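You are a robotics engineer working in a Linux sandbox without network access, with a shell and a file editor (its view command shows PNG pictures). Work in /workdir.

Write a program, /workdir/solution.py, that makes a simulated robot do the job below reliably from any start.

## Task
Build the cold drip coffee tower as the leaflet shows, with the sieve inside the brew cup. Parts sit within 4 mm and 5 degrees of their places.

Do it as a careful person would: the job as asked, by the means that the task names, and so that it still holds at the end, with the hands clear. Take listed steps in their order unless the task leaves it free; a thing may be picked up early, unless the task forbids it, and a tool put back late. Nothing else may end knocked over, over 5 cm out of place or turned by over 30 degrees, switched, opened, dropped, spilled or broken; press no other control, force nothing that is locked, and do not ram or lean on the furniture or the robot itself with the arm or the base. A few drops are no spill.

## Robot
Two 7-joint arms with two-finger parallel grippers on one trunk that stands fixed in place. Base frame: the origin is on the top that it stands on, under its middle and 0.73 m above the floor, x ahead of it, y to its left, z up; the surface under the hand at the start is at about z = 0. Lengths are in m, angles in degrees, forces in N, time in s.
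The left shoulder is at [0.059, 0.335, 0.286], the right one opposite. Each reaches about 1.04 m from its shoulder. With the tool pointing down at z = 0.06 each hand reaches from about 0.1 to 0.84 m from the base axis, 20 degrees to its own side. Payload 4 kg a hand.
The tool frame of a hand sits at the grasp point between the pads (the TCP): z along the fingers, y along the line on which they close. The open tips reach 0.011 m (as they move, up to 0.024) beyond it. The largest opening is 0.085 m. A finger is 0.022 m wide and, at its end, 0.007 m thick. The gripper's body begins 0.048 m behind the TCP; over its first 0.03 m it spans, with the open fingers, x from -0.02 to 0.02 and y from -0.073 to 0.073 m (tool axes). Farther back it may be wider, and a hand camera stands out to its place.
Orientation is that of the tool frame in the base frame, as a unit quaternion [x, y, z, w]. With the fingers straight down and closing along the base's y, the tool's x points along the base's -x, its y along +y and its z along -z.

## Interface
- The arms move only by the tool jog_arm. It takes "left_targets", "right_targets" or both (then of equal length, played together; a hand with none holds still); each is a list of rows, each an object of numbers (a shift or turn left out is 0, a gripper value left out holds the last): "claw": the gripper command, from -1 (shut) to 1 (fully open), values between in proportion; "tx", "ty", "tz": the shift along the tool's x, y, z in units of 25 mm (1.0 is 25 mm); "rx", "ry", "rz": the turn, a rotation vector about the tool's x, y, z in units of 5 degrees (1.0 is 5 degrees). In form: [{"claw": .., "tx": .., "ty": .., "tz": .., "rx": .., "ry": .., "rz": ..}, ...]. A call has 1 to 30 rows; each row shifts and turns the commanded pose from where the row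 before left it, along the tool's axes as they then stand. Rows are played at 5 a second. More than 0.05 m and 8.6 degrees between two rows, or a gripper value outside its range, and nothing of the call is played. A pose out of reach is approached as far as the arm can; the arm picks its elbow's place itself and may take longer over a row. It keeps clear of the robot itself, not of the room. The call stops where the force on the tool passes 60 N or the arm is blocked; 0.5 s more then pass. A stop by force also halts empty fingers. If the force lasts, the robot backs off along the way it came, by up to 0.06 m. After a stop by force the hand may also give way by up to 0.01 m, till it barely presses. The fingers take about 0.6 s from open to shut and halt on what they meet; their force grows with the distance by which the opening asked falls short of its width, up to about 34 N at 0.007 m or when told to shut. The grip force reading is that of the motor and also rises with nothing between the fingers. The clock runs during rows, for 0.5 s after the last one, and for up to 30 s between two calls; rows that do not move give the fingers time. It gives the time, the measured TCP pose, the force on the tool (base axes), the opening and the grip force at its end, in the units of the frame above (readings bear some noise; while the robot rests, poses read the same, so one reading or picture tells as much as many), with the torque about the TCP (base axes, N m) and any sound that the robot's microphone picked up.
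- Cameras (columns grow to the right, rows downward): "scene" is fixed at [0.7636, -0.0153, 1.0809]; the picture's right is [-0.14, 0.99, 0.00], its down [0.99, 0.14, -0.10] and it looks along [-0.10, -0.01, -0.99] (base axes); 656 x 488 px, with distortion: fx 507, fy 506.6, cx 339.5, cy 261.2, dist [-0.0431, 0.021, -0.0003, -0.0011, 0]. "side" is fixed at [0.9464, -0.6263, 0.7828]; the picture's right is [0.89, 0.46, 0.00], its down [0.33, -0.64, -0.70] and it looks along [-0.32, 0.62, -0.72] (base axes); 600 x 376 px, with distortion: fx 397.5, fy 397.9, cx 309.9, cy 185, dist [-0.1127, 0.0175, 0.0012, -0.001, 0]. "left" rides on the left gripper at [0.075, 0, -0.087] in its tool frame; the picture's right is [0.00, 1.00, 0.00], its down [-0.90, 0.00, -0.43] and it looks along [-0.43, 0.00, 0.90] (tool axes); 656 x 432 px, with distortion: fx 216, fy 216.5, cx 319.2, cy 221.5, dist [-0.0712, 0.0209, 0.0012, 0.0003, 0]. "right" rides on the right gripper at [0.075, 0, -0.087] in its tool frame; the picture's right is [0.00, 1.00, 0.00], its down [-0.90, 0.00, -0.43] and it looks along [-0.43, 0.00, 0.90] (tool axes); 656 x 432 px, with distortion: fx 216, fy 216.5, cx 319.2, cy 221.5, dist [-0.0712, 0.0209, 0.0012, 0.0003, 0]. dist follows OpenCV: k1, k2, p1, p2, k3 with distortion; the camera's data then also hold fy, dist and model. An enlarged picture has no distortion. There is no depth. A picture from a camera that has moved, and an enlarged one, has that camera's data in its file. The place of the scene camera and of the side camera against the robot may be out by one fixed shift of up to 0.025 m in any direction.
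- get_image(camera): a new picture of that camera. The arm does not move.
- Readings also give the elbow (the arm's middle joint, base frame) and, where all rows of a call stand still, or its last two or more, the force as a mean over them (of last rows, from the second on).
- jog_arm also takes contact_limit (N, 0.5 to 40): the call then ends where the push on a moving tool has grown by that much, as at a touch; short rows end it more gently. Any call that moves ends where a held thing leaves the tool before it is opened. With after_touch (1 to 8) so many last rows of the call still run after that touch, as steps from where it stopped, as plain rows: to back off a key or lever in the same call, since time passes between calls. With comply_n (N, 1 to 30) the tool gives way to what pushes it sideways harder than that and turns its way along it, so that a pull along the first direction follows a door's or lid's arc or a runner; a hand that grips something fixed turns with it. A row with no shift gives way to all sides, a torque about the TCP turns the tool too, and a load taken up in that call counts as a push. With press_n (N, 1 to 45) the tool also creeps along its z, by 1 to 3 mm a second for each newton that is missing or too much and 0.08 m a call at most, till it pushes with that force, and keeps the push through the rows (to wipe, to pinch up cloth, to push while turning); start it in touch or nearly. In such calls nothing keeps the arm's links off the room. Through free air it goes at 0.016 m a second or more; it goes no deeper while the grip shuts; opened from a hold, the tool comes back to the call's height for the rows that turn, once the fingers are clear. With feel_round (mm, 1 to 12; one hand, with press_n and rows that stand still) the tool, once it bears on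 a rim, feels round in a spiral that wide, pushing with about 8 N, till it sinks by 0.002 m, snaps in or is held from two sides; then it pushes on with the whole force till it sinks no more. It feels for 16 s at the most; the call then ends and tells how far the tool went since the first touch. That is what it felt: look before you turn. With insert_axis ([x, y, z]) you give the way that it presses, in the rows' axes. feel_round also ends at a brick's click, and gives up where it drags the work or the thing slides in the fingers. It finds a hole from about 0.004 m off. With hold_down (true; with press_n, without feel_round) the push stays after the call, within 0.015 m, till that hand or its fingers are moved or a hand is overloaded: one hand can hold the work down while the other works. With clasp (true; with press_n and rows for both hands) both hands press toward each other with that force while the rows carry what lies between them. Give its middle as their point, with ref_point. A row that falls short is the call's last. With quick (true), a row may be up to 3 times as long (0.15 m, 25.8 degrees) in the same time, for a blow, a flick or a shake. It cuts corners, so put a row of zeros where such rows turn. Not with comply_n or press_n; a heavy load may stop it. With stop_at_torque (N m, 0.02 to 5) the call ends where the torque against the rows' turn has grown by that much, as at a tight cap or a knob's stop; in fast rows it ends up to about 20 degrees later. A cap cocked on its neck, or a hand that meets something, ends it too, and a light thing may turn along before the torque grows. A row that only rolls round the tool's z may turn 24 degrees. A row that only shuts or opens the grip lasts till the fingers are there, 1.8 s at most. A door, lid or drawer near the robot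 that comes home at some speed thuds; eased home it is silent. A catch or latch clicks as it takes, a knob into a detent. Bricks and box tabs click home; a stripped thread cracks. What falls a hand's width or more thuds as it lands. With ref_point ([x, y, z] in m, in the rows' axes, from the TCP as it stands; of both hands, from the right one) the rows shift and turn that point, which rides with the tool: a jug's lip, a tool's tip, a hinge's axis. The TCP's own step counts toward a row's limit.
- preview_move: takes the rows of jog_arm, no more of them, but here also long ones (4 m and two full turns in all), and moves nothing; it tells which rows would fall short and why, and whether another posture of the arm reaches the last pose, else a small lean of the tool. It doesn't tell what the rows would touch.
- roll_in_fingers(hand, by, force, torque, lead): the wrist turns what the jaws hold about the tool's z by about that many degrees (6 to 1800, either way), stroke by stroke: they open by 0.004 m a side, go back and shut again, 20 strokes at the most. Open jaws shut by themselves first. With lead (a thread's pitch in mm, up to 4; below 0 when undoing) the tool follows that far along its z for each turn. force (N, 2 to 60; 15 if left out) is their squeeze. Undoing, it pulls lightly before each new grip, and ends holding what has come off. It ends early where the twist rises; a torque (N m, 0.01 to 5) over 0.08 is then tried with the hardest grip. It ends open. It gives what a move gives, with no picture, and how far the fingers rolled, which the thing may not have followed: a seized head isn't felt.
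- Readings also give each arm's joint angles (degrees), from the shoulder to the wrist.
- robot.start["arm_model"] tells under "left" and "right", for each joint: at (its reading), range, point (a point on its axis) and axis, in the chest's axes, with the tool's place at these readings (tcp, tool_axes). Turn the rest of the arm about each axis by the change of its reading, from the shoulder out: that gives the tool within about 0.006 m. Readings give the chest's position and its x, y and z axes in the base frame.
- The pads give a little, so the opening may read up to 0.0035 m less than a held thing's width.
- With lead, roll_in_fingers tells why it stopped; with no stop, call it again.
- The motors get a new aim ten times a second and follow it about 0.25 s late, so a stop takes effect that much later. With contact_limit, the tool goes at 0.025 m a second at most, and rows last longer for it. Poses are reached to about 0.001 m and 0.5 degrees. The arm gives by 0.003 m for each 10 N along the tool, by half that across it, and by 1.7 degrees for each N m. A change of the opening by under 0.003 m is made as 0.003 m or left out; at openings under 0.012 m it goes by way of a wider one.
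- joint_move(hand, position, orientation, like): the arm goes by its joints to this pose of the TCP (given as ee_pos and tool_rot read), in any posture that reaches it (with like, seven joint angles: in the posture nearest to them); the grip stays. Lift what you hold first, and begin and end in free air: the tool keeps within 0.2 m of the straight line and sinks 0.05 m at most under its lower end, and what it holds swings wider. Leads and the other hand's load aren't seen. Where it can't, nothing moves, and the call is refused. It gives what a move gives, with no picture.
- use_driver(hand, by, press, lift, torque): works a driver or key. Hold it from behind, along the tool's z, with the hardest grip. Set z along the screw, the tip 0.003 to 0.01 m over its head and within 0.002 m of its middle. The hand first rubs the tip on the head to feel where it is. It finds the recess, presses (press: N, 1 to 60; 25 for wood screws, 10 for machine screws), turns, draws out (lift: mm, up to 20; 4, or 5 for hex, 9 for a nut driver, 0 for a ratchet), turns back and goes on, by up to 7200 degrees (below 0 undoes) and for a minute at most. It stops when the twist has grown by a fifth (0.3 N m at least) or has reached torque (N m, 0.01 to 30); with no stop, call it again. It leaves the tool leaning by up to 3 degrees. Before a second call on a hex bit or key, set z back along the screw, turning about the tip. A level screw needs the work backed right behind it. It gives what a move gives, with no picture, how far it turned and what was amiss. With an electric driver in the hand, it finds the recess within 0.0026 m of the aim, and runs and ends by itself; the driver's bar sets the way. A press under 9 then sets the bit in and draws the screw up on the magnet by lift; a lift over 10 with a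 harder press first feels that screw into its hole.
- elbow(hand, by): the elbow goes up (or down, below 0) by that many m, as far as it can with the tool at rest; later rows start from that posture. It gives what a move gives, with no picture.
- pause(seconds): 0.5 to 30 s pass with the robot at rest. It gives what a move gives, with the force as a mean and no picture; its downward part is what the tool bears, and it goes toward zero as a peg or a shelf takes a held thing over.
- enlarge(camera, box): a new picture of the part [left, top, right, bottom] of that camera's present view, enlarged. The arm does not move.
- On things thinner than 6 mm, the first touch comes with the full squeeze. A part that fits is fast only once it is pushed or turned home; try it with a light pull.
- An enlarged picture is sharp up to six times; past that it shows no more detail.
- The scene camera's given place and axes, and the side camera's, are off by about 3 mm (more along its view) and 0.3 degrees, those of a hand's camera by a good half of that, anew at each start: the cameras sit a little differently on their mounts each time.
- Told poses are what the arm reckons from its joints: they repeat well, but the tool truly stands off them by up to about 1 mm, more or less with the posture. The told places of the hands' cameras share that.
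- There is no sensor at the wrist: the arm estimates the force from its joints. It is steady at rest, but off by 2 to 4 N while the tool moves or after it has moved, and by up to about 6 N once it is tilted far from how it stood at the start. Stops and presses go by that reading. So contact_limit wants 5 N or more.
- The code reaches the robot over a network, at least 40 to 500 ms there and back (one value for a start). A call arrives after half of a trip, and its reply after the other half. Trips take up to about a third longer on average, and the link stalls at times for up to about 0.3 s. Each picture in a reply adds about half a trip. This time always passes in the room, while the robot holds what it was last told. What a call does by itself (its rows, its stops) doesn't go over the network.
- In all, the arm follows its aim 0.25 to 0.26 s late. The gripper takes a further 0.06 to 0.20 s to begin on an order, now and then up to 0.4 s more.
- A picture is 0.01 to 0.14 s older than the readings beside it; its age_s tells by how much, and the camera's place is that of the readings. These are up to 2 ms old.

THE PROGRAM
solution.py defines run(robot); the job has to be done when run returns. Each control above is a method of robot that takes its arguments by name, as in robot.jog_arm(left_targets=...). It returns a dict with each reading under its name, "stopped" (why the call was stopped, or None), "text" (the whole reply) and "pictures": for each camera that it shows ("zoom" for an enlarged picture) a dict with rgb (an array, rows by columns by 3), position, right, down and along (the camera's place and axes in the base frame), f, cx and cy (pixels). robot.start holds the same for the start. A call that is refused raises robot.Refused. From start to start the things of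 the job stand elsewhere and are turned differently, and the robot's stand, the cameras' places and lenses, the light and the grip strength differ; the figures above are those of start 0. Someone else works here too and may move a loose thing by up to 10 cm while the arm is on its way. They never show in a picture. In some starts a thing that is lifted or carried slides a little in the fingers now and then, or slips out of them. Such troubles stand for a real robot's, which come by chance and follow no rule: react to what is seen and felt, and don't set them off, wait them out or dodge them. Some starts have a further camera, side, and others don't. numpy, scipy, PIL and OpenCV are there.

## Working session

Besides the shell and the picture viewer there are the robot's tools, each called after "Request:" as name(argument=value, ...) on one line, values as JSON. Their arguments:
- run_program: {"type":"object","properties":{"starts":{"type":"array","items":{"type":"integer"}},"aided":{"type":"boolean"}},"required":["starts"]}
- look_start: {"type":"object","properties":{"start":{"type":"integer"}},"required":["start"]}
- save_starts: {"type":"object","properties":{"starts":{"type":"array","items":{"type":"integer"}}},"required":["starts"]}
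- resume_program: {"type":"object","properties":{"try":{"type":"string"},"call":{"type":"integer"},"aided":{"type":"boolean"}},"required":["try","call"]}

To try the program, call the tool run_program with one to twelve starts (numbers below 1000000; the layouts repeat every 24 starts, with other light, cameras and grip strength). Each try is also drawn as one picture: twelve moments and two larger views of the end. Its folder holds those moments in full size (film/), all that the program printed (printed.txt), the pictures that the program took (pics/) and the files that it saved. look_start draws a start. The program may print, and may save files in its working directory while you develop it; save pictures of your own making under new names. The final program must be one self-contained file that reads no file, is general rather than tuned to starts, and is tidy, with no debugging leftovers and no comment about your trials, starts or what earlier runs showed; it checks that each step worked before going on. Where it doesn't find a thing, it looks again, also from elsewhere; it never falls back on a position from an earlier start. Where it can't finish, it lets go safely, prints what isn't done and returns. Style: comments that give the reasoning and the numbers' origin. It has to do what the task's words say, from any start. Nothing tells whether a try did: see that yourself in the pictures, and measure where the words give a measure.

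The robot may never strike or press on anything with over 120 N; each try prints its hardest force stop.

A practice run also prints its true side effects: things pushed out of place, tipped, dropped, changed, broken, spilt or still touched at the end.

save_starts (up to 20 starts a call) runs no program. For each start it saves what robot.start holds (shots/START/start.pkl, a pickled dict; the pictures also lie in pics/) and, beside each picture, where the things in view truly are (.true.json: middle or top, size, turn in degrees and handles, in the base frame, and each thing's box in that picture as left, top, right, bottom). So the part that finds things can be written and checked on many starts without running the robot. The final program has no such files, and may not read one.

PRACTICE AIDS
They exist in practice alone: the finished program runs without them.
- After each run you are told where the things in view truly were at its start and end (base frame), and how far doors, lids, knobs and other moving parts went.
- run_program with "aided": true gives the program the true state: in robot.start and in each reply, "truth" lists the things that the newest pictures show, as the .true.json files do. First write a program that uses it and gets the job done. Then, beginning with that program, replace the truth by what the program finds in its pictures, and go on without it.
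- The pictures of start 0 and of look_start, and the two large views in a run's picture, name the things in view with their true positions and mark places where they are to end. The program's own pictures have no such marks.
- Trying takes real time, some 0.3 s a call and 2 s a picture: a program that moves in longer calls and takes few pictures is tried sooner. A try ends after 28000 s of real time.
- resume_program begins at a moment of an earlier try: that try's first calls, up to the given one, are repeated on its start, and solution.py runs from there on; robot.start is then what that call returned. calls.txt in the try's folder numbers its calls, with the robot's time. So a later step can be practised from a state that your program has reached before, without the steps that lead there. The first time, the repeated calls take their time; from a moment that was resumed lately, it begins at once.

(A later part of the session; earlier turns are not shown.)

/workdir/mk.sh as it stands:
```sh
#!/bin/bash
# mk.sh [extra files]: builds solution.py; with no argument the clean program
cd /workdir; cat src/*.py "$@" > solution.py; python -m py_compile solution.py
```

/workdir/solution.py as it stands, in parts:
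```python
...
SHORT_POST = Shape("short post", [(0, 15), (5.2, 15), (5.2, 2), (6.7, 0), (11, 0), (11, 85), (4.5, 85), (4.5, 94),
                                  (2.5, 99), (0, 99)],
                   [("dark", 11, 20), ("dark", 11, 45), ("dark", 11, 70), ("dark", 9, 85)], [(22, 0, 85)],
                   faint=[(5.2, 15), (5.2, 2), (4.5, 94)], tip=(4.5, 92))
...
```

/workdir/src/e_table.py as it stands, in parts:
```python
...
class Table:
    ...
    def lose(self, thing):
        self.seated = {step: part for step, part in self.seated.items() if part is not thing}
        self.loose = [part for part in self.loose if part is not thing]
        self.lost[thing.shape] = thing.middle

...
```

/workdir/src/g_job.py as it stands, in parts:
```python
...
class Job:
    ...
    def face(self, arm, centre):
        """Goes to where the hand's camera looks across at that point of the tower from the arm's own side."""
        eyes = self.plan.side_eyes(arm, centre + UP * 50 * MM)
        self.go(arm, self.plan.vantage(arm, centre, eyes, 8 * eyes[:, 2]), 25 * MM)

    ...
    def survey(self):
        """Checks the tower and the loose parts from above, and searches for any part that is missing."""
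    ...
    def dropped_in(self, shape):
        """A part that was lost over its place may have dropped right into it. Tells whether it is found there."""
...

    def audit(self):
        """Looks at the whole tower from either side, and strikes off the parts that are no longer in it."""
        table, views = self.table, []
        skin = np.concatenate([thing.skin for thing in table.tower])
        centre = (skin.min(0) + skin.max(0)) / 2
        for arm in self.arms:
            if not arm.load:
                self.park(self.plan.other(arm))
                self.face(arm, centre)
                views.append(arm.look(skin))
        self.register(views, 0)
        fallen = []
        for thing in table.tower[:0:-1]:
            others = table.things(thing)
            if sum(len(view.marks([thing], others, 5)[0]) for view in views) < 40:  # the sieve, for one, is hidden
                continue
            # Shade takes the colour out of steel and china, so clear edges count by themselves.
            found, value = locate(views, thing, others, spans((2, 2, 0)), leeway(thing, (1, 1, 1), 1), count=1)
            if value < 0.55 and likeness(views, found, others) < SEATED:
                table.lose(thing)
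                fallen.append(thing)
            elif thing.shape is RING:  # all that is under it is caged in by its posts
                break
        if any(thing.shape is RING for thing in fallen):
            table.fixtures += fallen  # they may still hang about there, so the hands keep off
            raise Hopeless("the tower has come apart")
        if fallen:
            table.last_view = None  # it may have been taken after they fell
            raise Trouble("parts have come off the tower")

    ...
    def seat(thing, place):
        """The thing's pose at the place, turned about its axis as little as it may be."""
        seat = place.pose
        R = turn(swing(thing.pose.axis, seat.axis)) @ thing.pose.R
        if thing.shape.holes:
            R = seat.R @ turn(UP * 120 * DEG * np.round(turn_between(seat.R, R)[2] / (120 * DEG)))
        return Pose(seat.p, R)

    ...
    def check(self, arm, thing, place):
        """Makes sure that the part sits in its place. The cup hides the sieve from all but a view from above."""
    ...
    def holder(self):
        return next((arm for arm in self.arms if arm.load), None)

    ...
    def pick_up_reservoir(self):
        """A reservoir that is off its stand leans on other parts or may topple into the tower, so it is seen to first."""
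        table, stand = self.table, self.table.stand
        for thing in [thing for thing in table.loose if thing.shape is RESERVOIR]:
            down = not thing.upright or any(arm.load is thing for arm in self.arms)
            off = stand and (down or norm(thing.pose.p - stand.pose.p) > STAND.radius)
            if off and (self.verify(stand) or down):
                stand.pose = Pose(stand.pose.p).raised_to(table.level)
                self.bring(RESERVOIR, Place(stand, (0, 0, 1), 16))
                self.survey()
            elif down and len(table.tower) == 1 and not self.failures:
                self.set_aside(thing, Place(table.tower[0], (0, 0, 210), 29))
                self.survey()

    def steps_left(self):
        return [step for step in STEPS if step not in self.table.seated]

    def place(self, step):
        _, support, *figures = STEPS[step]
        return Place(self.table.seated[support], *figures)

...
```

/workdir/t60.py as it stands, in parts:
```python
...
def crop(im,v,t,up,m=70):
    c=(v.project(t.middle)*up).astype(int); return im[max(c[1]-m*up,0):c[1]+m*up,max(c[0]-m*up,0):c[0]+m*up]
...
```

```bash
cd /workdir && sed -n '/def check(/,/^    def /p' src/g_job.py; sed -n '/def seat(/,/^$/p;/def missing/,/^$/p' src/e_table.py; grep -n "self.check(" -B12 -A10 src/g_job.py | sed -n 25,70p; grep -n "class .*Trouble\|class .*Lost\|class .*Upset" -A6 src/*.py | cut -d/ -f2- | cut -c1-150; cat runs/055_start283/printed.txt runs/056_start310/printed.txt
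```

```text
    def check(self, arm, thing, place):
        """Makes sure that the part sits in its place. The cup hides the sieve from all but a view from above."""
        seat = self.seat(thing, place)
        for attempt in range(3):
            thing.pose = seat
            if attempt:
                eyes = thing.middle + 0.3 * UP + 0.05 * attempt * around(8)
                self.go(arm, self.plan.vantage(arm, thing.middle, eyes, np.zeros(8)), 25 * MM)
            seen = self.sight(arm, thing, place, 4, 3) or self.sight(arm, thing, place, 12, 15)
            if seen and self.miss(thing, place, 0) < 3.5 * MM:
                # Of the measured pose only the play to the side is kept; the rest follows from what bears the part.
                thing.pose = Pose(np.r_[thing.middle[:2], place.pose.p[2]], place.pose.R)
                return
        raise Askew(f"the {thing.shape.name} does not sit right") if seen else Lost(thing, "is not in its place")

    def set_down(self, arm, tool):
    def missing(self):
        shapes = list(KIT)
        for thing in self.tower[1:] + self.loose:
            shapes.remove(thing.shape)
        return shapes

    def seat(self, step, thing):
        self.loose.remove(thing)
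        self.seated[step] = thing

424-            if not self.sight(arm, thing, place, 22, 14):
425-                raise Trouble(f"the {thing.shape.name} is not seen in the hand")
426-            if self.insert(arm, place, dither):
427-                break
428-            arm.move(arm.pose.shifted(UP * (place.pose.p[2] + place.entry + 15 * MM - thing.pose.p[2])), 6 * MM)
429-        else:
430-            raise Upset(f"the {thing.shape.name} does not go in")
431-        # The play of the joints would add up from storey to storey, so a part is eased toward the base's own axis.
432-        off = (self.table.foot - thing.middle) * (1, 1, 0)
433-        if 0.6 * MM < norm(off) < 6 * MM:
434-            arm.move(arm.pose.shifted(unit(off) * min(norm(off), 2 * MM)))
435-        self.let_go(arm, place.release)
436:        self.check(arm, thing, place)
437-
438-    def check(self, arm, thing, place):
439-        """Makes sure that the part sits in its place. The cup hides the sieve from all but a view from above."""
440-        seat = self.seat(thing, place)
441-        for attempt in range(3):
442-            thing.pose = seat
443-            if attempt:
444-                eyes = thing.middle + 0.3 * UP + 0.05 * attempt * around(8)
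445-                self.go(arm, self.plan.vantage(arm, thing.middle, eyes, np.zeros(8)), 25 * MM)
446-            seen = self.sight(arm, thing, place, 4, 3) or self.sight(arm, thing, place, 12, 15)
a_head.py:25:class Trouble(Exception):
a_head.py-26-    """A step did not work."""
a_head.py-27-
a_head.py-28-
a_head.py:29:class Upset(Trouble):
a_head.py-30-    """Something has happened that may have harmed the tower."""
a_head.py-31-
a_head.py-32-
a_head.py:33:class Hopeless(Trouble):
a_head.py-34-    """To go on would do no good, or would only knock down what is left of the tower."""
a_head.py-35-
a_head.py-36-
a_head.py:37:class Askew(Trouble):
a_head.py-38-    """A part is at its place, but does not sit right in it."""
a_head.py-39-
a_head.py-40-
a_head.py:41:class Lost(Trouble):
a_head.py-42-    """A thing is no longer where it was thought to be."""
a_head.py-43-
a_head.py-44-    def __init__(self, thing, why):
a_head.py-45-        super().__init__(f"the {thing.shape.name} {why}")
a_head.py-46-        self.thing = thing
a_head.py-47-
--
a_head.py:49:class Slipped(Lost, Upset):
a_head.py-50-    """A thing has fallen out of the hand, perhaps onto the tower."""
a_head.py-51-
a_head.py-52-
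a_head.py-53-# ---------------------------------------------------------------- geometry
a_head.py-54-
a_head.py-55-def norm(v):
Trouble: the long post has slid far in the fingers.
Trouble: the long post slipped out of the fingers.
Trouble: the ring slipped out of the fingers.
Trouble: parts have come off the tower.
Trouble: the long post is not where it was seen.
Trouble: the long post is not where it was seen.
Trouble: the long post is not where it was seen.
Trouble: no long post is found.
Trouble: no long post is found.
Trouble: the tower is not where it was seen.
Trouble: parts have come off the tower.
Trouble: the right arm has no clear way to [ 0.59 -0.09  0.2 ].
Trouble: the right arm has no clear way to [ 0.59 -0.09  0.2 ].
Trouble: the right arm has no clear way to [ 0.59 -0.09  0.2 ].
Trouble: the right arm has no clear way to [ 0.59 -0.09  0.21].
Trouble: the right arm has no clear way to [ 0.59 -0.09  0.21].
Not in place: long post, long post, ring, cup, sieve, dish, short post, short post, short post, ring, reservoir, lid, rod.
Trouble: the short post slipped out of the fingers.
The tower is built.
```

```bash
cd /workdir && sed -n '/def sight(/,/^$/p;/    def seat(/,/^$/p;/def miss(/,/^$/p;/def register(/,/^$/p' src/g_job.py; sed -n '/def things(/,/^$/p;/def tower(/,/^$/p;/def move_tower/,/^$/p' src/e_table.py; grep -n "^STEPS" -A18 src/*.py | cut -d- -f3-; head -30 runs/059_start326/printed.txt
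```

```text
    def register(self, views, least=LIKELY):
        """Lines the views up on the tower, so that a part is measured against it and not against the arms.

    def sight(self, arm, thing, place, shift, lean):
        """Measures the part with both hands' cameras; it may be so far out (mm, degrees). Tells whether it was seen."""
        table = self.table
        anchors = table.tower if place.support in table.tower else []
        near = np.concatenate([thing.surroundings(shift * MM)] + [anchor.skin for anchor in anchors])
        near = near[(norm(near - place.pose.p - UP * place.entry) < 0.09) | (np.arange(len(near)) < len(thing.skin))]
        views = [one.look(near, [self.plan.other(one).hand]) for one in (arm, self.plan.other(arm))]
        moved = self.register(views) if anchors else 0
        if arm.load:
            # Between the pads a part can slide and swing, but hardly move across them. A ring's rim has more play.
            guess, ring = arm.pinched(thing), lean / 3 if thing.shape.holes else 0
            coarse = spans((shift, 2, shift), (ring, lean, ring), arm.pose.R)
            fine = spans((1.5, 1, 1.5), (2, 2, 2) if ring else (0.7, 2, 0.7), arm.pose.R)
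        else:
            guess = Thing(thing.shape, thing.pose.shifted(moved))
            coarse, fine = leeway(guess, (shift, shift, shift), lean), leeway(guess, (1.5, 1.5, 1.5), 2, 2)
        # Little shows of a part that is down in its place, and that little fits many poses nearly as well.
        trust = 0.15 if norm(thing.pose.p - place.pose.p) < place.drop + 4 * MM else 0.04
        found, value = locate(views, guess, table.things(thing), coarse, fine, trust=trust)
        seen = value > LIKELY if arm.load else likeness(views, found, table.things(thing), own=True) > SEATED
        if seen:
            thing.pose = found.pose
            if arm.load:
                arm.in_hand = arm.pose.inverse() * thing.pose
        return seen

    def seat(thing, place):
        """The thing's pose at the place, turned about its axis as little as it may be."""
        seat = place.pose
        R = turn(swing(thing.pose.axis, seat.axis)) @ thing.pose.R
        if thing.shape.holes:
            R = seat.R @ turn(UP * 120 * DEG * np.round(turn_between(seat.R, R)[2] / (120 * DEG)))
        return Pose(seat.p, R)

    def miss(self, thing, place, lift):
        """How far any point of the thing is from where it would be so high over its seat."""
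        return norm(thing.skin - self.seat(thing, place).shifted(UP * lift).at(thing.shape.skin)).max()

    def tower(self):
        return [self.seated[step] for step in sorted(self.seated)]

    def things(self, *without):
        return [thing for thing in self.tower + self.loose + self.fixtures if thing not in without]

    def move_tower(self, found, slid):
        """Takes over the poses found for the tower's parts. Unless it has slid, they only tell how its top stands."""
        for thing, there in zip(self.tower, found):
            thing.pose = there.pose
        if slid:
            self.foot = self.tower[0].middle

src/g_job.py:5:STEPS = {1: (CARAFE, 0, (0, 0, 20), 5),
         **{2 + post: (LONG_POST, 0, PITCH / MM * way + (0, 0, 6), 14) for post, way in enumerate(around(3))},
         5: (RING, 0, (0, 0, 136), 22),
         6: (CUP, 5, (0, 0, -23), 32),
         7: (SIEVE, 6, (0, 0, 4.5), 55.5, 28.5),
         8: (DISH, 6, (0, 0, 53), 7),
         **{9 + post: (SHORT_POST, 2 + post, (0, 0, 139), 13) for post in range(3)},
         12: (RING, 0, (0, 0, 230), 14),
         13: (RESERVOIR, 12, (0, 0, -20), 29),
         14: (LID, 13, (0, 0, 97), 7),
         15: (ROD, 14, (0, 0, -62), 81)}
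TRIES = 14  # for each step
SEARCHES = 6  # in a row that find nothing; each covers the whole mat, so by then the part has left it


class Job:
    def __init__(self, robot):
        readings = dict(robot.start)
        self.setbacks = (Trouble, robot.Refused, ValueError)  # the last from a fit that has nothing to go on
Trouble: the carafe slipped out of the fingers.
Trouble: the ring does not sit right.
Trouble: the ring does not sit right.
Trouble: the ring does not sit right.
Trouble: the ring does not sit right.
Trouble: the ring does not sit right.
Trouble: the ring does not sit right.
Trouble: the ring does not sit right.
Trouble: the ring does not sit right.
Trouble: the ring does not sit right.
Trouble: the ring is not in its place.
Trouble: the ring does not sit right.
Trouble: the ring does not sit right.
Trouble: the ring does not sit right.
Trouble: the ring does not sit right.
Not in place: ring, reservoir, lid, rod.
```

```bash
cd /workdir && python - <<'E'
p='src/g_job.py'; s=open(p).read()
a="""                self.survey()
                # The short posts stand loose on their pins, so the top ring is fetched only once all three are seen there.
                if upset or self.steps_left()[:1] in ([], [12]):
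"""
b="""                if self.steps_left()[:1] == [12] and not self.holder():
                    self.count_posts()
                self.survey()
                if upset or not self.steps_left():
"""
assert a in s; s=s.replace(a,b)
a="""    def audit(self):
"""
b='''    def count_posts(self):
        """The short posts stand loose on their pins, so the top ring is fetched only once all three are seen there."""
        for step in (9, 10, 11):
            self.table.lose(self.table.seated[step])
            self.dropped_in(SHORT_POST)
            if step not in self.table.seated:
                print("Trouble: a short post is no longer on its pin.")
                self.table.last_view = None  # it may have been taken after the post fell
                return

    def audit(self):
'''
assert s.count(a)==1; s=s.replace(a,b)
open(p,'w').write(s)
E
sed -n '/def dropped_in/,+2p' src/g_job.py; sed -n '/def changes_in/,/^$/p;/def holder/,/^$/p' src/e_table.py src/g_job.py; sed -n '/def side_eyes/,/^$/p' src/f_plan.py; sed -n '/    def put(/,/^        for/p' src/g_job.py
./mk.sh && cp solution.py old/final_f.py && diff old/final_e.py solution.py; awk 'length>128' solution.py; python -m pyflakes solution.py 2>/dev/null
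```

```text
    def dropped_in(self, shape):
        """A part that was lost over its place may have dropped right into it. Tells whether it is found there."""
        table, step = self.table, self.steps_left()[0]
    def changes_in(self, view):
        """A lost part can only be where the scene looks different than it last did, or where it was itself."""
        if self.last_view is None:
            return None
        # In the blurred root of the brightness the grain stays under 0.02, and the glass of the carafe makes 0.04.
        exposure = np.median(self.last_view.tone / view.tone, (0, 1))
        difference = np.abs(cv2.GaussianBlur(view.tone * exposure - self.last_view.tone, (0, 0), 0.8)).max(2)
        changes = (difference > 0.03).astype(np.uint8)
        for part in self.last_parts:
            if part.shape in self.missing() and not any(map(part.matches, self.tower + self.loose)):
                cv2.fillConvexPoly(changes, cv2.convexHull(view.project(part.skin).astype(np.int32)), 1)
        return changes

    def holder(self):
        return next((arm for arm in self.arms if arm.load), None)

    def side_eyes(arm, centre):
        """Places on the arm's own side from which to look across at the centre, with the fingers well away from it."""
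        return np.array([centre + 0.37 * (np.cos(rise) * around(1, arm.side * bearing)[0] + np.sin(rise) * UP)
                         for rise in np.array((20, 30, 42)) * DEG for bearing in np.arange(45, 136, 15) * DEG])

    def put(self, arm, place):
        """Sets the held part in its place, lets go and checks that it sits there."""
        thing, watcher = arm.load, self.plan.other(arm)
        tool = self.goal(arm, place)
        self.park(watcher)
        self.go(arm, tool.shifted(UP * (place.entry - place.drop + ARRIVAL)))
        self.go(watcher, self.plan.watch_pose(arm, place), 25 * MM)
        watcher.grip(WIDEST)
        # The later attempts are to the side by about a joint's play and chamfer, in case the pictures mislead.
        for dither in (np.zeros(3), np.zeros(3), *(1.2 * MM * around(3))):
1039a1040,1045
>     @property
>     def crown(self):
>         """The middle of the top of what stands on the tower's axis; a post can come to lie across that rim, too."""
>         part = [part for part in self.tower if part.shape not in (LONG_POST, SHORT_POST, SIEVE)][-1]
>         return part.pose.at(UP * part.shape.height)
> 
1748c1754
<         places = [*table.places(STRAY), *table.deck + 40 * MM * around(4)]
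---
>         places = [*table.places(STRAY), *table.deck + 40 * MM * around(4), table.crown]
1768a1775,1784
>     def count_posts(self):
>         """The short posts stand loose on their pins, so the top ring is fetched only once all three are seen there."""
>         for step in (9, 10, 11):
>             self.table.lose(self.table.seated[step])
>             self.dropped_in(SHORT_POST)
>             if step not in self.table.seated:
>                 print("Trouble: a short post is no longer on its pin.")
>                 self.table.last_view = None  # it may have been taken after the post fell
>                 return
> 
1795a1812
>             table.last_view = None  # it may have been taken after they fell
2158a2176,2177
>                 if self.steps_left()[:1] == [12] and not self.holder():
>                     self.count_posts()
```

```bash
cd /workdir && python - <<'E'
p='src/g_job.py'; s=open(p).read()
i=s.index("    def count_posts(self):"); j=s.index("    def audit(self):")
s=s[:i]+'''    def count_posts(self):
        """The short posts stand loose on their pins, so the top ring is fetched only once all three are seen there."""
        table, steps = self.table, (9, 10, 11)
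        for arm in self.arms:
            self.face(arm, np.mean([table.seated[step].middle for step in steps], 0))
        last_view, table.last_view = table.last_view, None  # if one has fallen, that view may show it where it lies
        for step in steps:
            post = table.seated.pop(step)
            table.loose.append(post)
            self.check(arm, post, self.place(step))
            table.seat(step, post)
        table.last_view = last_view

'''+s[j:]
a="""                if self.steps_left()[:1] == [12] and not self.holder():
"""
b="""                if self.steps_left()[:1] == [12] and not self.holder() and self.failures % 2 == 0:
"""
assert a in s; s=s.replace(a,b)
open(p,'w').write(s)
E
sed -n '/    def go(/,/^$/p;/    def park(/,/^$/p' src/g_job.py;  sed -n '/def register(/,/def sight/p' src/g_job.py; sed -n '/def vantage/,/def side_eyes/p' src/f_plan.py | tail -22
./mk.sh && cp solution.py old/final_f.py; awk 'length>128' solution.py; md5sum solution.py
```

```text
    def go(self, arm, goal, within=6 * MM):
        arm.raise_elbow()
        *stops, goal = self.plan.route(arm, goal)
        stride = 28 * MM if arm.load else 45 * MM
        for stop in stops:
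            if min(norm(stop.p - arm.pose.p) + 0.1 * norm(turn_between(stop.R, arm.pose.R)), norm(stop.p - goal.p)) > 3 * MM:
                arm.move(stop, stride, max(within, 6 * MM))
                arm.raise_elbow()
        arm.move(goal, stride, within)
        arm.raise_elbow()

    def park(self, arm):
        goal = self.parking(arm)
        if arm.load:
            goal = Pose(goal.p, arm.pose.R)
        if norm(arm.pose.p - goal.p) > 30 * MM:
            self.go(arm, goal, 25 * MM)
        if not arm.load:
            arm.unwind(goal)
            if arm.opening < 10 * MM:  # shut fingers hide the middle of the hand's pictures
                arm.grip(WIDEST)

    def register(self, views, least=LIKELY):
        """Lines the views up on the tower, so that a part is measured against it and not against the arms.

        What the views agree on is taken to be a move of the tower itself, which is returned.
        """
        tower, others = self.table.tower, self.table.things(*self.table.tower)
        about = tower[0].middle
        found, _ = locate_together(views, tower, others, spans((5, 5, 0)), leeway(tower[0], (1, 1, 1), 0, 0.3), count=1)
        found = [Thing(thing.shape, thing.pose.raised_to(known.pose.p[2])) for thing, known in zip(found, tower)]
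        for view in views:
            # A hand that is tilted far may be half a degree off its told pose, which makes 3 mm at the tower.
            across = spans((4, 4, 0), R=view.pose.R)
            seen, _ = locate_together([view], found, others, across, spans((0.7, 0.7, 1)), count=1, trust=0.08)
            view.shift = found[0].middle - seen[0].middle
        if agreement(views, found, others) < least:
            raise Upset("the tower is not where it was seen")
        moved = found[0].middle - about
        self.table.move_tower(found, norm(moved) > 3.5 * MM or all(thing.shape is not RING for thing in tower))
        return moved

    def sight(self, arm, thing, place, shift, lean):
    def vantage(self, arm, centre, eyes, costs):
        """The easiest tool pose that puts the camera at one of the eyes, each with a cost of its own, facing centre."""
        ahead, across = arm.mount.axis, arm.mount.R[:, 0]
        sights = [frame_on(ahead + aside * across).T for aside in (0, -0.5, 0.5)]
        rolls = spins(12).R
        R = np.array([frame_on(centre - eye) @ rolls @ sight for eye in eyes for sight in sights]).reshape(-1, 3, 3)
        tools = Pose(np.repeat(eyes, 36, 0) - R @ arm.mount.p, R)
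        strains = arm.strain(tools)
        costs = (np.repeat(costs, 36) + 2 * strains ** 2 + 0.6 * angle(tools.axis, -UP) ** 2
                 + 0.15 * norm(turn_between(arm.pose.R, R)))
        for index in np.argsort(costs):
            cloud = arm.cloud(tools[index], arm.skin)
            gap = self.table.clearance(cloud, [arm.load], self.other(arm).hand)
            if strains[index] < 1 and min(gap, cloud[:, 2].min() - self.table.level) > 45 * MM:
                return tools[index]
        raise Trouble(f"the {arm.name} arm has no place to look from")

    @staticmethod
    def side_eyes(arm, centre):
6ac96e66477aaeeaceed372dc5531cc0  solution.py
```

```bash
cd /workdir && python - <<'E'
p='src/g_job.py'; s=open(p).read()
a="""                if self.steps_left()[:1] == [12] and not self.holder() and self.failures % 2 == 0:
"""
b="""                # Only at every other try, so that a bad view of the posts cannot hold up the ring for good.
"""+a
assert a in s; s=s.replace(a,b)
open(p,'w').write(s)
E
./mk.sh && cp solution.py old/final_f.py; rm -rf old/src_060; cp -r src old/src_060; awk 'length>128' solution.py; md5sum solution.py; diff old/final_e.py solution.py
```

```text
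3cb0aef2771002f480cf21f02941ee02  solution.py
1039a1040,1045
>     @property
>     def crown(self):
>         """The middle of the top of what stands on the tower's axis; a post can come to lie across that rim, too."""
>         part = [part for part in self.tower if part.shape not in (LONG_POST, SHORT_POST, SIEVE)][-1]
>         return part.pose.at(UP * part.shape.height)
> 
1748c1754
<         places = [*table.places(STRAY), *table.deck + 40 * MM * around(4)]
---
>         places = [*table.places(STRAY), *table.deck + 40 * MM * around(4), table.crown]
1768a1775,1787
>     def count_posts(self):
>         """The short posts stand loose on their pins, so the top ring is fetched only once all three are seen there."""
>         table, steps = self.table, (9, 10, 11)
>         for arm in self.arms:
>             self.face(arm, np.mean([table.seated[step].middle for step in steps], 0))
>         last_view, table.last_view = table.last_view, None  # if one has fallen, that view may show it where it lies
>         for step in steps:
>             post = table.seated.pop(step)
>             table.loose.append(post)
>             self.check(arm, post, self.place(step))
>             table.seat(step, post)
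>         table.last_view = last_view
> 
1795a1815
>             table.last_view = None  # it may have been taken after they fell
2158a2179,2181
>                 # Only at every other try, so that a bad view of the posts cannot hold up the ring for good.
>                 if self.steps_left()[:1] == [12] and not self.holder() and self.failures % 2 == 0:
>                     self.count_posts()
```

Request:
run_program(starts=[332,333,334,335,336,337])

```text
start 332: the program ran to its end; ended at 1317 s after 722 calls; force stops 0; side effects: none; picture: runs/060_start332/film.png
truly, at the start (base frame, m): long post middle [0.695, -0.175, 0.085], turned 90.0 degrees; short post middle [0.695, 0.325, 0.058], turned 90.0 degrees; long post middle [0.695, -0.235, 0.085], turned 90.0 degrees; short post middle [0.695, 0.385, 0.058], turned 90.0 degrees; long post middle [0.695, -0.295, 0.085], turned 90.0 degrees; short post middle [0.695, 0.445, 0.058], turned 90.0 degrees; wooden ring middle [0.525, -0.245, 0.023], turned 90.0 degrees; wooden ring middle [0.525, 0.395, 0.023], turned 90.0 degrees; small carafe middle [0.48, -0.09, 0.049], turned 90.0 degrees; steel brew cup middle [0.568, -0.094, 0.038], turned 64.0 degrees; coffee sieve middle [0.661, -0.115, 0.03], turned -85.0 degrees; white drip dish middle [0.573, 0.223, 0.019], turned -45.0 degrees; blue water reservoir middle [0.48, 0.24, 0.061], turned 90.0 degrees; reservoir lid middle [0.695, 0.225, 0.018], turned 90.0 degrees; brass valve rod middle [0.704, 0.126, 0.057], turned 90.0 degrees; coffee tower leaflet middle [0.294, -0.061, 0.133], turned 89.0 degrees
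truly, at the end (base frame, m): long post middle [0.58, 0.127, 0.09], turned 120.0 degrees; short post middle [0.58, 0.023, 0.202], turned 34.0 degrees; long post middle [0.58, 0.023, 0.09], turned 82.0 degrees; short post middle [0.58, 0.126, 0.202], turned 38.0 degrees; long post middle [0.49, 0.075, 0.09], turned 127.0 degrees; short post middle [0.49, 0.075, 0.202], turned 52.0 degrees; wooden ring middle [0.55, 0.075, 0.242], turned 90.0 degrees; wooden ring middle [0.55, 0.075, 0.148], turned -30.0 degrees; small carafe middle [0.549, 0.076, 0.069], turned 99.0 degrees; steel brew cup middle [0.551, 0.074, 0.15], turned 81.0 degrees; coffee sieve middle [0.551, 0.074, 0.146], turned -64.0 degrees; white drip dish middle [0.551, 0.074, 0.184], turned -52.0 degrees; blue water reservoir middle [0.55, 0.075, 0.269], turned 29.0 degrees; reservoir lid middle [0.55, 0.075, 0.324], turned 75.0 degrees; brass valve rod middle [0.55, 0.075, 0.302], turned 120.0 degrees
The tower is built.

start 333: the program ran to its end; ended at 1222 s after 760 calls; force stops 0; side effects: none; picture: runs/060_start333/film.png
truly, at the start (base frame, m): long post middle [0.695, -0.275, 0.085], turned 90.0 degrees; short post middle [0.695, 0.225, 0.058], turned 90.0 degrees; long post middle [0.695, -0.335, 0.085], turned 90.0 degrees; short post middle [0.695, 0.285, 0.058], turned 90.0 degrees; long post middle [0.695, -0.395, 0.085], turned 90.0 degrees; short post middle [0.695, 0.345, 0.058], turned 90.0 degrees; wooden ring middle [0.525, -0.345, 0.023], turned 90.0 degrees; wooden ring middle [0.525, 0.295, 0.023], turned 90.0 degrees; small carafe middle [0.488, -0.185, 0.049], turned -22.0 degrees; steel brew cup middle [0.604, -0.176, 0.038], turned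 45.0 degrees; coffee sieve middle [0.676, -0.031, 0.03], turned 117.0 degrees; white drip dish middle [0.615, 0.155, 0.019], turned -54.0 degrees; blue water reservoir middle [0.48, 0.14, 0.061], turned 90.0 degrees; reservoir lid middle [0.721, 0.15, 0.018], turned 46.0 degrees; brass valve rod middle [0.704, 0.026, 0.057], turned 90.0 degrees; coffee tower leaflet middle [0.246, -0.202, 0.133], turned 91.0 degrees
truly, at the end (base frame, m): long post middle [0.58, 0.027, 0.09], turned 112.0 degrees; short post middle [0.58, -0.077, 0.202], turned 29.0 degrees; long post middle [0.58, -0.077, 0.09], turned 150.0 degrees; short post middle [0.58, 0.027, 0.202], turned 68.0 degrees; long post middle [0.49, -0.025, 0.09], turned 121.0 degrees; short post middle [0.491, -0.026, 0.202], turned 59.0 degrees; wooden ring middle [0.55, -0.025, 0.148], turned 90.0 degrees; wooden ring middle [0.55, -0.025, 0.242], turned 90.0 degrees; small carafe middle [0.55, -0.025, 0.069], turned -7.0 degrees; steel brew cup middle [0.549, -0.025, 0.15], turned 90.0 degrees; coffee sieve middle [0.549, -0.025, 0.146], turned 96.0 degrees; white drip dish middle [0.549, -0.025, 0.184], turned -76.0 degrees; blue water reservoir middle [0.549, -0.025, 0.269], turned 30.0 degrees; reservoir lid middle [0.549, -0.024, 0.324], turned 60.0 degrees; brass valve rod middle [0.549, -0.025, 0.302], turned 120.0 degrees; coffee tower leaflet middle [0.246, -0.202, 0.133], turned 91.0 degrees
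Trouble: the short post slipped out of the fingers.
The tower is built.

start 334: the program ran to its end; ended at 1318 s after 729 calls; force stops 0; side effects: none; picture: runs/060_start334/film.png
truly, at the start (base frame, m): long post middle [0.695, -0.275, 0.085], turned 90.0 degrees; short post middle [0.695, 0.225, 0.058], turned 90.0 degrees; long post middle [0.695, -0.335, 0.085], turned 90.0 degrees; short post middle [0.695, 0.285, 0.058], turned 90.0 degrees; long post middle [0.695, -0.395, 0.085], turned 90.0 degrees; short post middle [0.695, 0.345, 0.058], turned 90.0 degrees; wooden ring middle [0.525, -0.345, 0.023], turned 90.0 degrees; wooden ring middle [0.525, 0.295, 0.023], turned 90.0 degrees; small carafe middle [0.493, -0.163, 0.049], turned 7.0 degrees; steel brew cup middle [0.589, -0.165, 0.038], turned -105.0 degrees; coffee sieve middle [0.691, -0.052, 0.03], turned -115.0 degrees; white drip dish middle [0.573, 0.157, 0.019], turned -175.0 degrees; blue water reservoir middle [0.48, 0.14, 0.061], turned 90.0 degrees; reservoir lid middle [0.679, 0.092, 0.018], turned -81.0 degrees; brass valve rod middle [0.704, 0.026, 0.057], turned 90.0 degrees; coffee tower leaflet middle [0.268, -0.211, 0.133], turned 83.0 degrees
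truly, at the end (base frame, m): long post middle [0.58, 0.026, 0.09], turned 120.0 degrees; short post middle [0.581, -0.077, 0.202], turned 30.0 degrees; long post middle [0.58, -0.077, 0.09], turned 141.0 degrees; short post middle [0.49, -0.025, 0.202], turned 60.0 degrees; long post middle [0.49, -0.025, 0.09], turned 127.0 degrees; short post middle [0.58, 0.027, 0.202], turned 98.0 degrees; wooden ring middle [0.55, -0.025, 0.148], turned 90.0 degrees; wooden ring middle [0.55, -0.025, 0.242], turned 91.0 degrees; small carafe middle [0.55, -0.026, 0.069], turned 22.0 degrees; steel brew cup middle [0.55, -0.025, 0.15], turned -8.0 degrees; coffee sieve middle [0.549, -0.025, 0.146], turned -93.0 degrees; white drip dish middle [0.55, -0.025, 0.184], turned 162.0 degrees; blue water reservoir middle [0.549, -0.025, 0.269], turned 22.0 degrees; reservoir lid middle [0.55, -0.025, 0.324], turned -57.0 degrees; brass valve rod middle [0.55, -0.025, 0.302], turned 113.0 degrees; coffee tower leaflet middle [0.268, -0.211, 0.133], turned 83.0 degrees
The tower is built.

start 335: the program ran to its end; ended at 1139 s after 712 calls; force stops 0; side effects: none; picture: runs/060_start335/film.png
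truly, at the start (base frame, m): long post middle [0.695, -0.275, 0.085], turned 90.0 degrees; short post middle [0.695, 0.225, 0.058], turned 90.0 degrees; long post middle [0.695, -0.335, 0.085], turned 90.0 degrees; short post middle [0.695, 0.285, 0.058], turned 90.0 degrees; long post middle [0.695, -0.395, 0.085], turned 90.0 degrees; short post middle [0.695, 0.345, 0.058], turned 90.0 degrees; wooden ring middle [0.525, -0.345, 0.023], turned 90.0 degrees; wooden ring middle [0.525, 0.295, 0.023], turned 90.0 degrees; small carafe middle [0.471, -0.169, 0.049], turned 143.0 degrees; steel brew cup middle [0.564, -0.193, 0.038], turned 4.0 degrees; coffee sieve middle [0.692, -0.129, 0.03], turned -35.0 degrees; white drip dish middle [0.576, 0.134, 0.019], turned 62.0 degrees; blue water reservoir middle [0.48, 0.14, 0.061], turned 90.0 degrees; reservoir lid middle [0.735, 0.139, 0.018], turned -84.0 degrees; brass valve rod middle [0.704, 0.026, 0.057], turned 90.0 degrees; coffee tower leaflet middle [0.257, -0.146, 0.133], turned 99.0 degrees
truly, at the end (base frame, m): long post middle [0.58, -0.077, 0.09], turned 83.0 degrees; short post middle [0.58, -0.077, 0.202], turned 31.0 degrees; long post middle [0.58, 0.027, 0.09], turned 150.0 degrees; short post middle [0.489, -0.026, 0.202], turned 53.0 degrees; long post middle [0.49, -0.025, 0.09], turned 120.0 degrees; short post middle [0.58, 0.027, 0.202], turned 90.0 degrees; wooden ring middle [0.55, -0.024, 0.148], turned 90.0 degrees; wooden ring middle [0.55, -0.025, 0.242], turned 91.0 degrees; small carafe middle [0.55, -0.025, 0.069], turned 159.0 degrees; steel brew cup middle [0.55, -0.025, 0.15], turned 18.0 degrees; coffee sieve middle [0.551, -0.024, 0.146], turned -26.0 degrees; white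 drip dish middle [0.55, -0.025, 0.184], turned 69.0 degrees; blue water reservoir middle [0.55, -0.025, 0.269], turned 23.0 degrees; reservoir lid middle [0.549, -0.025, 0.324], turned -129.0 degrees; brass valve rod middle [0.55, -0.026, 0.302], turned 113.0 degrees
The tower is built.

start 336: the program ran to its end; ended at 1372 s after 779 calls; force stops 0; side effects: none; picture: runs/060_start336/film.png
truly, at the start (base frame, m): long post middle [0.695, -0.275, 0.085], turned 90.0 degrees; short post middle [0.695, 0.225, 0.058], turned 90.0 degrees; long post middle [0.695, -0.335, 0.085], turned 90.0 degrees; short post middle [0.695, 0.285, 0.058], turned 90.0 degrees; long post middle [0.695, -0.395, 0.085], turned 90.0 degrees; short post middle [0.695, 0.345, 0.058], turned 90.0 degrees; wooden ring middle [0.525, -0.345, 0.023], turned 90.0 degrees; wooden ring middle [0.525, 0.295, 0.023], turned 90.0 degrees; small carafe middle [0.498, -0.217, 0.049], turned 110.0 degrees; steel brew cup middle [0.59, -0.19, 0.038], turned 90.0 degrees; coffee sieve middle [0.675, -0.218, 0.03], turned -175.0 degrees; white drip dish middle [0.616, 0.116, 0.019], turned -119.0 degrees; blue water reservoir middle [0.567, 0.088, 0.041], turned 167.0 degrees; reservoir lid middle [0.719, 0.133, 0.018], turned -106.0 degrees; brass valve rod middle [0.704, 0.026, 0.057], turned 90.0 degrees; coffee tower leaflet middle [0.246, -0.155, 0.133], turned 95.0 degrees
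truly, at the end (base frame, m): long post middle [0.58, 0.027, 0.09], turned 112.0 degrees; short post middle [0.49, -0.025, 0.202], turned 68.0 degrees; long post middle [0.58, -0.077, 0.09], turned 82.0 degrees; short post middle [0.58, 0.027, 0.202], turned 90.0 degrees; long post middle [0.49, -0.025, 0.09], turned 128.0 degrees; short post middle [0.58, -0.077, 0.202], turned 83.0 degrees; wooden ring middle [0.55, -0.025, 0.242], turned 91.0 degrees; wooden ring middle [0.55, -0.025, 0.148], turned -30.0 degrees; small carafe middle [0.549, -0.026, 0.069], turned 132.0 degrees; steel brew cup middle [0.55, -0.025, 0.15], turned 105.0 degrees; coffee sieve middle [0.55, -0.024, 0.146], turned -154.0 degrees; white drip dish middle [0.55, -0.025, 0.184], turned 159.0 degrees; blue water reservoir middle [0.55, -0.025, 0.269], turned -153.0 degrees; reservoir lid middle [0.55, -0.024, 0.324], turned -90.0 degrees; brass valve rod middle [0.549, -0.025, 0.302], turned 113.0 degrees
The tower is built.

start 337: the program ran to its end; ended at 1137 s after 701 calls; force stops 0; side effects: none; picture: runs/060_start337/film.png
truly, at the start (base frame, m): long post middle [0.695, -0.175, 0.085], turned 90.0 degrees; short post middle [0.695, 0.325, 0.058], turned 90.0 degrees; long post middle [0.695, -0.235, 0.085], turned 90.0 degrees; short post middle [0.695, 0.385, 0.058], turned 90.0 degrees; long post middle [0.695, -0.295, 0.085], turned 90.0 degrees; short post middle [0.695, 0.445, 0.058], turned 90.0 degrees; wooden ring middle [0.525, -0.245, 0.023], turned 90.0 degrees; wooden ring middle [0.525, 0.395, 0.023], turned 90.0 degrees; small carafe middle [0.48, -0.09, 0.049], turned 90.0 degrees; steel brew cup middle [0.579, -0.115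, 0.038], turned 107.0 degrees; coffee sieve middle [0.734, 0.023, 0.03], turned 29.0 degrees; white drip dish middle [0.584, 0.213, 0.019], turned 15.0 degrees; blue water reservoir middle [0.48, 0.24, 0.061], turned 90.0 degrees; reservoir lid middle [0.725, 0.26, 0.018], turned -142.0 degrees; brass valve rod middle [0.704, 0.126, 0.057], turned 90.0 degrees; tower base middle [0.55, 0.075, 0.021], turned 90.0 degrees
truly, at the end (base frame, m): long post middle [0.58, 0.023, 0.09], turned 73.0 degrees; short post middle [0.58, 0.023, 0.202], turned 26.0 degrees; long post middle [0.58, 0.127, 0.09], turned 158.0 degrees; short post middle [0.58, 0.127, 0.202], turned 37.0 degrees; long post middle [0.49, 0.075, 0.09], turned 127.0 degrees; short post middle [0.49, 0.074, 0.202], turned 60.0 degrees; wooden ring middle [0.55, 0.075, 0.148], turned 90.0 degrees; wooden ring middle [0.549, 0.075, 0.242], turned 90.0 degrees; small carafe middle [0.55, 0.075, 0.069], turned 105.0 degrees; steel brew cup middle [0.55, 0.075, 0.15], turned 129.0 degrees; coffee sieve middle [0.55, 0.076, 0.146], turned 26.0 degrees; white drip dish middle [0.55, 0.075, 0.184], turned 29.0 degrees; blue water reservoir middle [0.549, 0.076, 0.269], turned 30.0 degrees; reservoir lid middle [0.548, 0.077, 0.324], turned -156.0 degrees; brass valve rod middle [0.549, 0.076, 0.302], turned 120.0 degrees
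The tower is built.
```

```bash
cd /workdir && md5sum solution.py old/final_f.py && ls runs | tail -8
```

```text
3cb0aef2771002f480cf21f02941ee02  solution.py
3cb0aef2771002f480cf21f02941ee02  old/final_f.py
059_start330
059_start331
060_start332
060_start333
060_start334
060_start335
060_start336
060_start337
```

```bash
cd /workdir && for d in runs/060_*; do echo "$d $(stat -c '%w | %y' $d | cut -c12-19,49-58) :: $(tr '\n' ' ' < $d/printed.txt)"; done
echo; grep -nE "^(import|from) " solution.py; echo "-- file access / leftovers:"; grep -nE "open\(|pickle|\.load\(|imwrite|imread|truth|savez|np\.save|TODO|debug|start [0-9]" solution.py
echo "-- prints:"; grep -n "print(" solution.py; wc -l solution.py; python -m py_compile solution.py && echo compiles; ls runs/060_start333/film | tail -4
python - <<'E'
from PIL import Image
import glob
ims=[]
for d in sorted(glob.glob('/workdir/runs/060_*')):
    im=Image.open(d+'/film.png').convert('RGB'); w,h=im.size
    ims.append(im.crop((0,int(h*0.55),w,h)))
w,h=ims[0].size; s=900/w; W,H=900,int(h*s)
out=Image.new('RGB',(2*W,3*H))
for i,im in enumerate(ims): out.paste(im.resize((W,H),Image.LANCZOS),(i%2*W,i//2*H))
out.save('/workdir/pics/ends060.png'); print(out.size)
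E
```

```text
runs/060_start332 05:52:31 06:27:22. :: The tower is built. 
runs/060_start333 05:52:16 06:25:18. :: Trouble: the short post slipped out of the fingers. The tower is built. 
runs/060_start334 05:52:17 06:27:44. :: The tower is built. 
runs/060_start335 05:52:31 06:22:52. :: The tower is built. 
runs/060_start336 05:52:17 06:28:00. :: The tower is built. 
runs/060_start337 05:52:16 06:22:50. :: The tower is built. 

11:import contextlib
12:import functools
13:import itertools
15:import cv2
16:import numpy as np
17:from scipy.spatial.transform import Rotation
-- file access / leftovers:
-- prints:
2190:                print(f"Trouble: {trouble}.")
2210:                print(f"Trouble: {trouble}.")
2212:        print("Not in place: " + ", ".join(undone) + "." if undone else "The tower is built.")
2220 solution.py
compiles
08_726s.png
09_904s.png
10_1059s.png
11_1222s.png
(1800, 948)
```

View /workdir/pics/ends060.png

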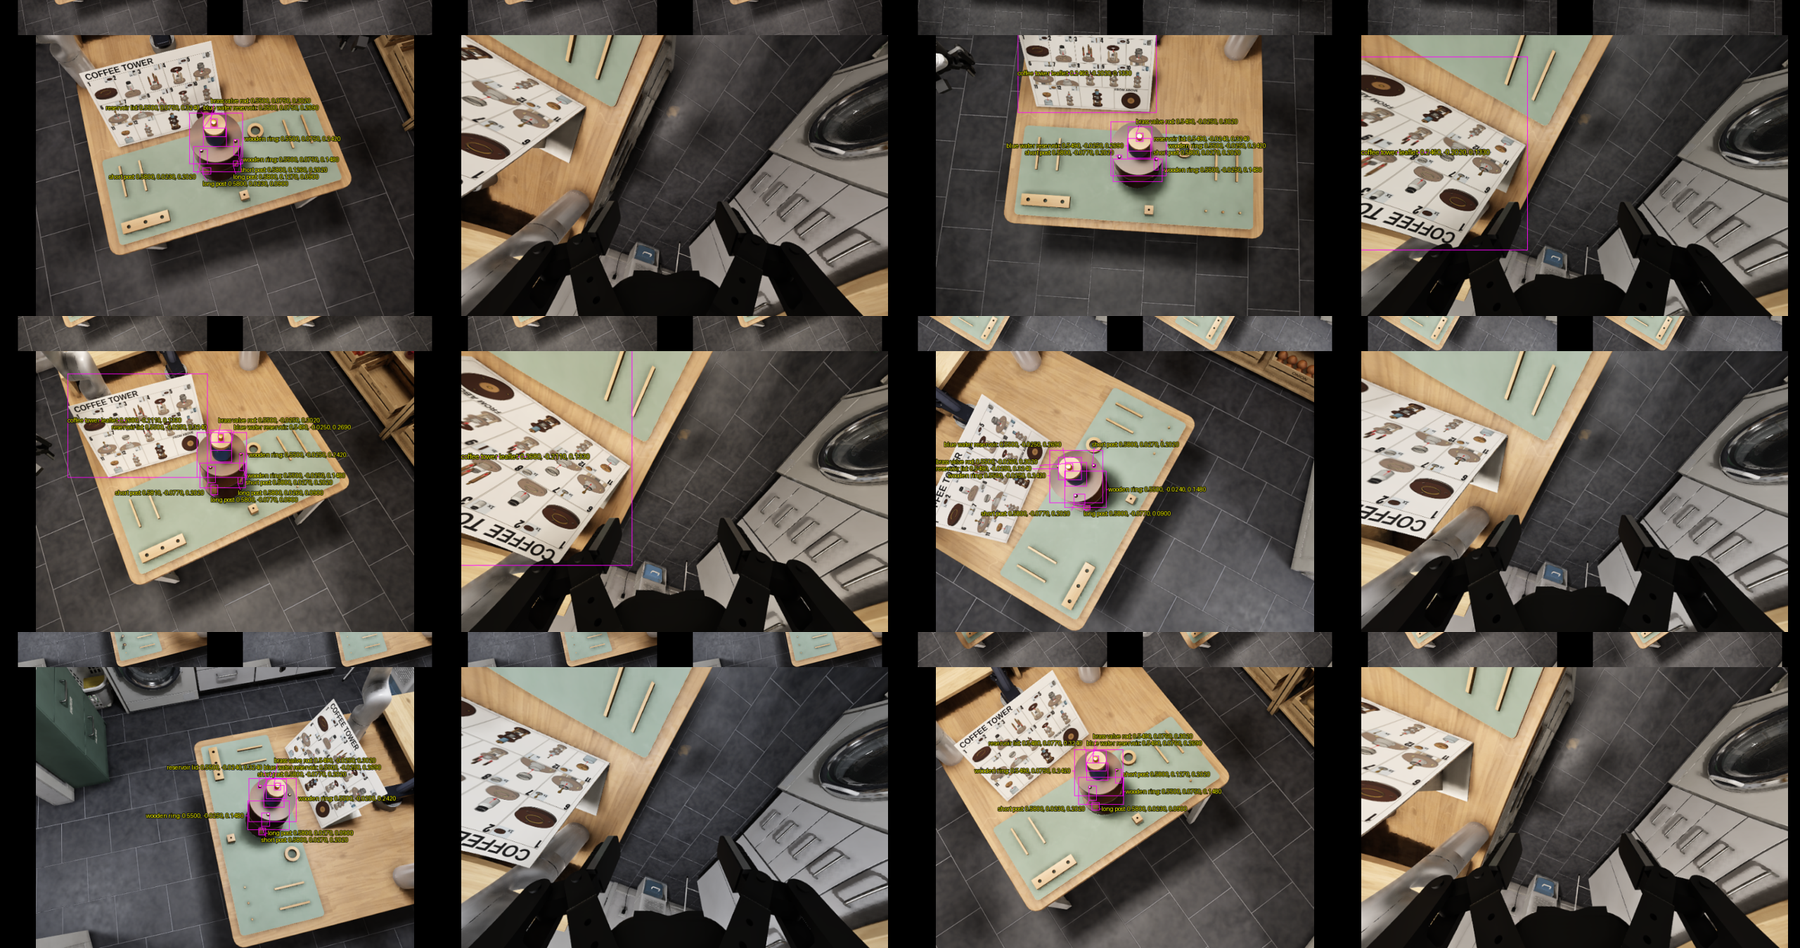

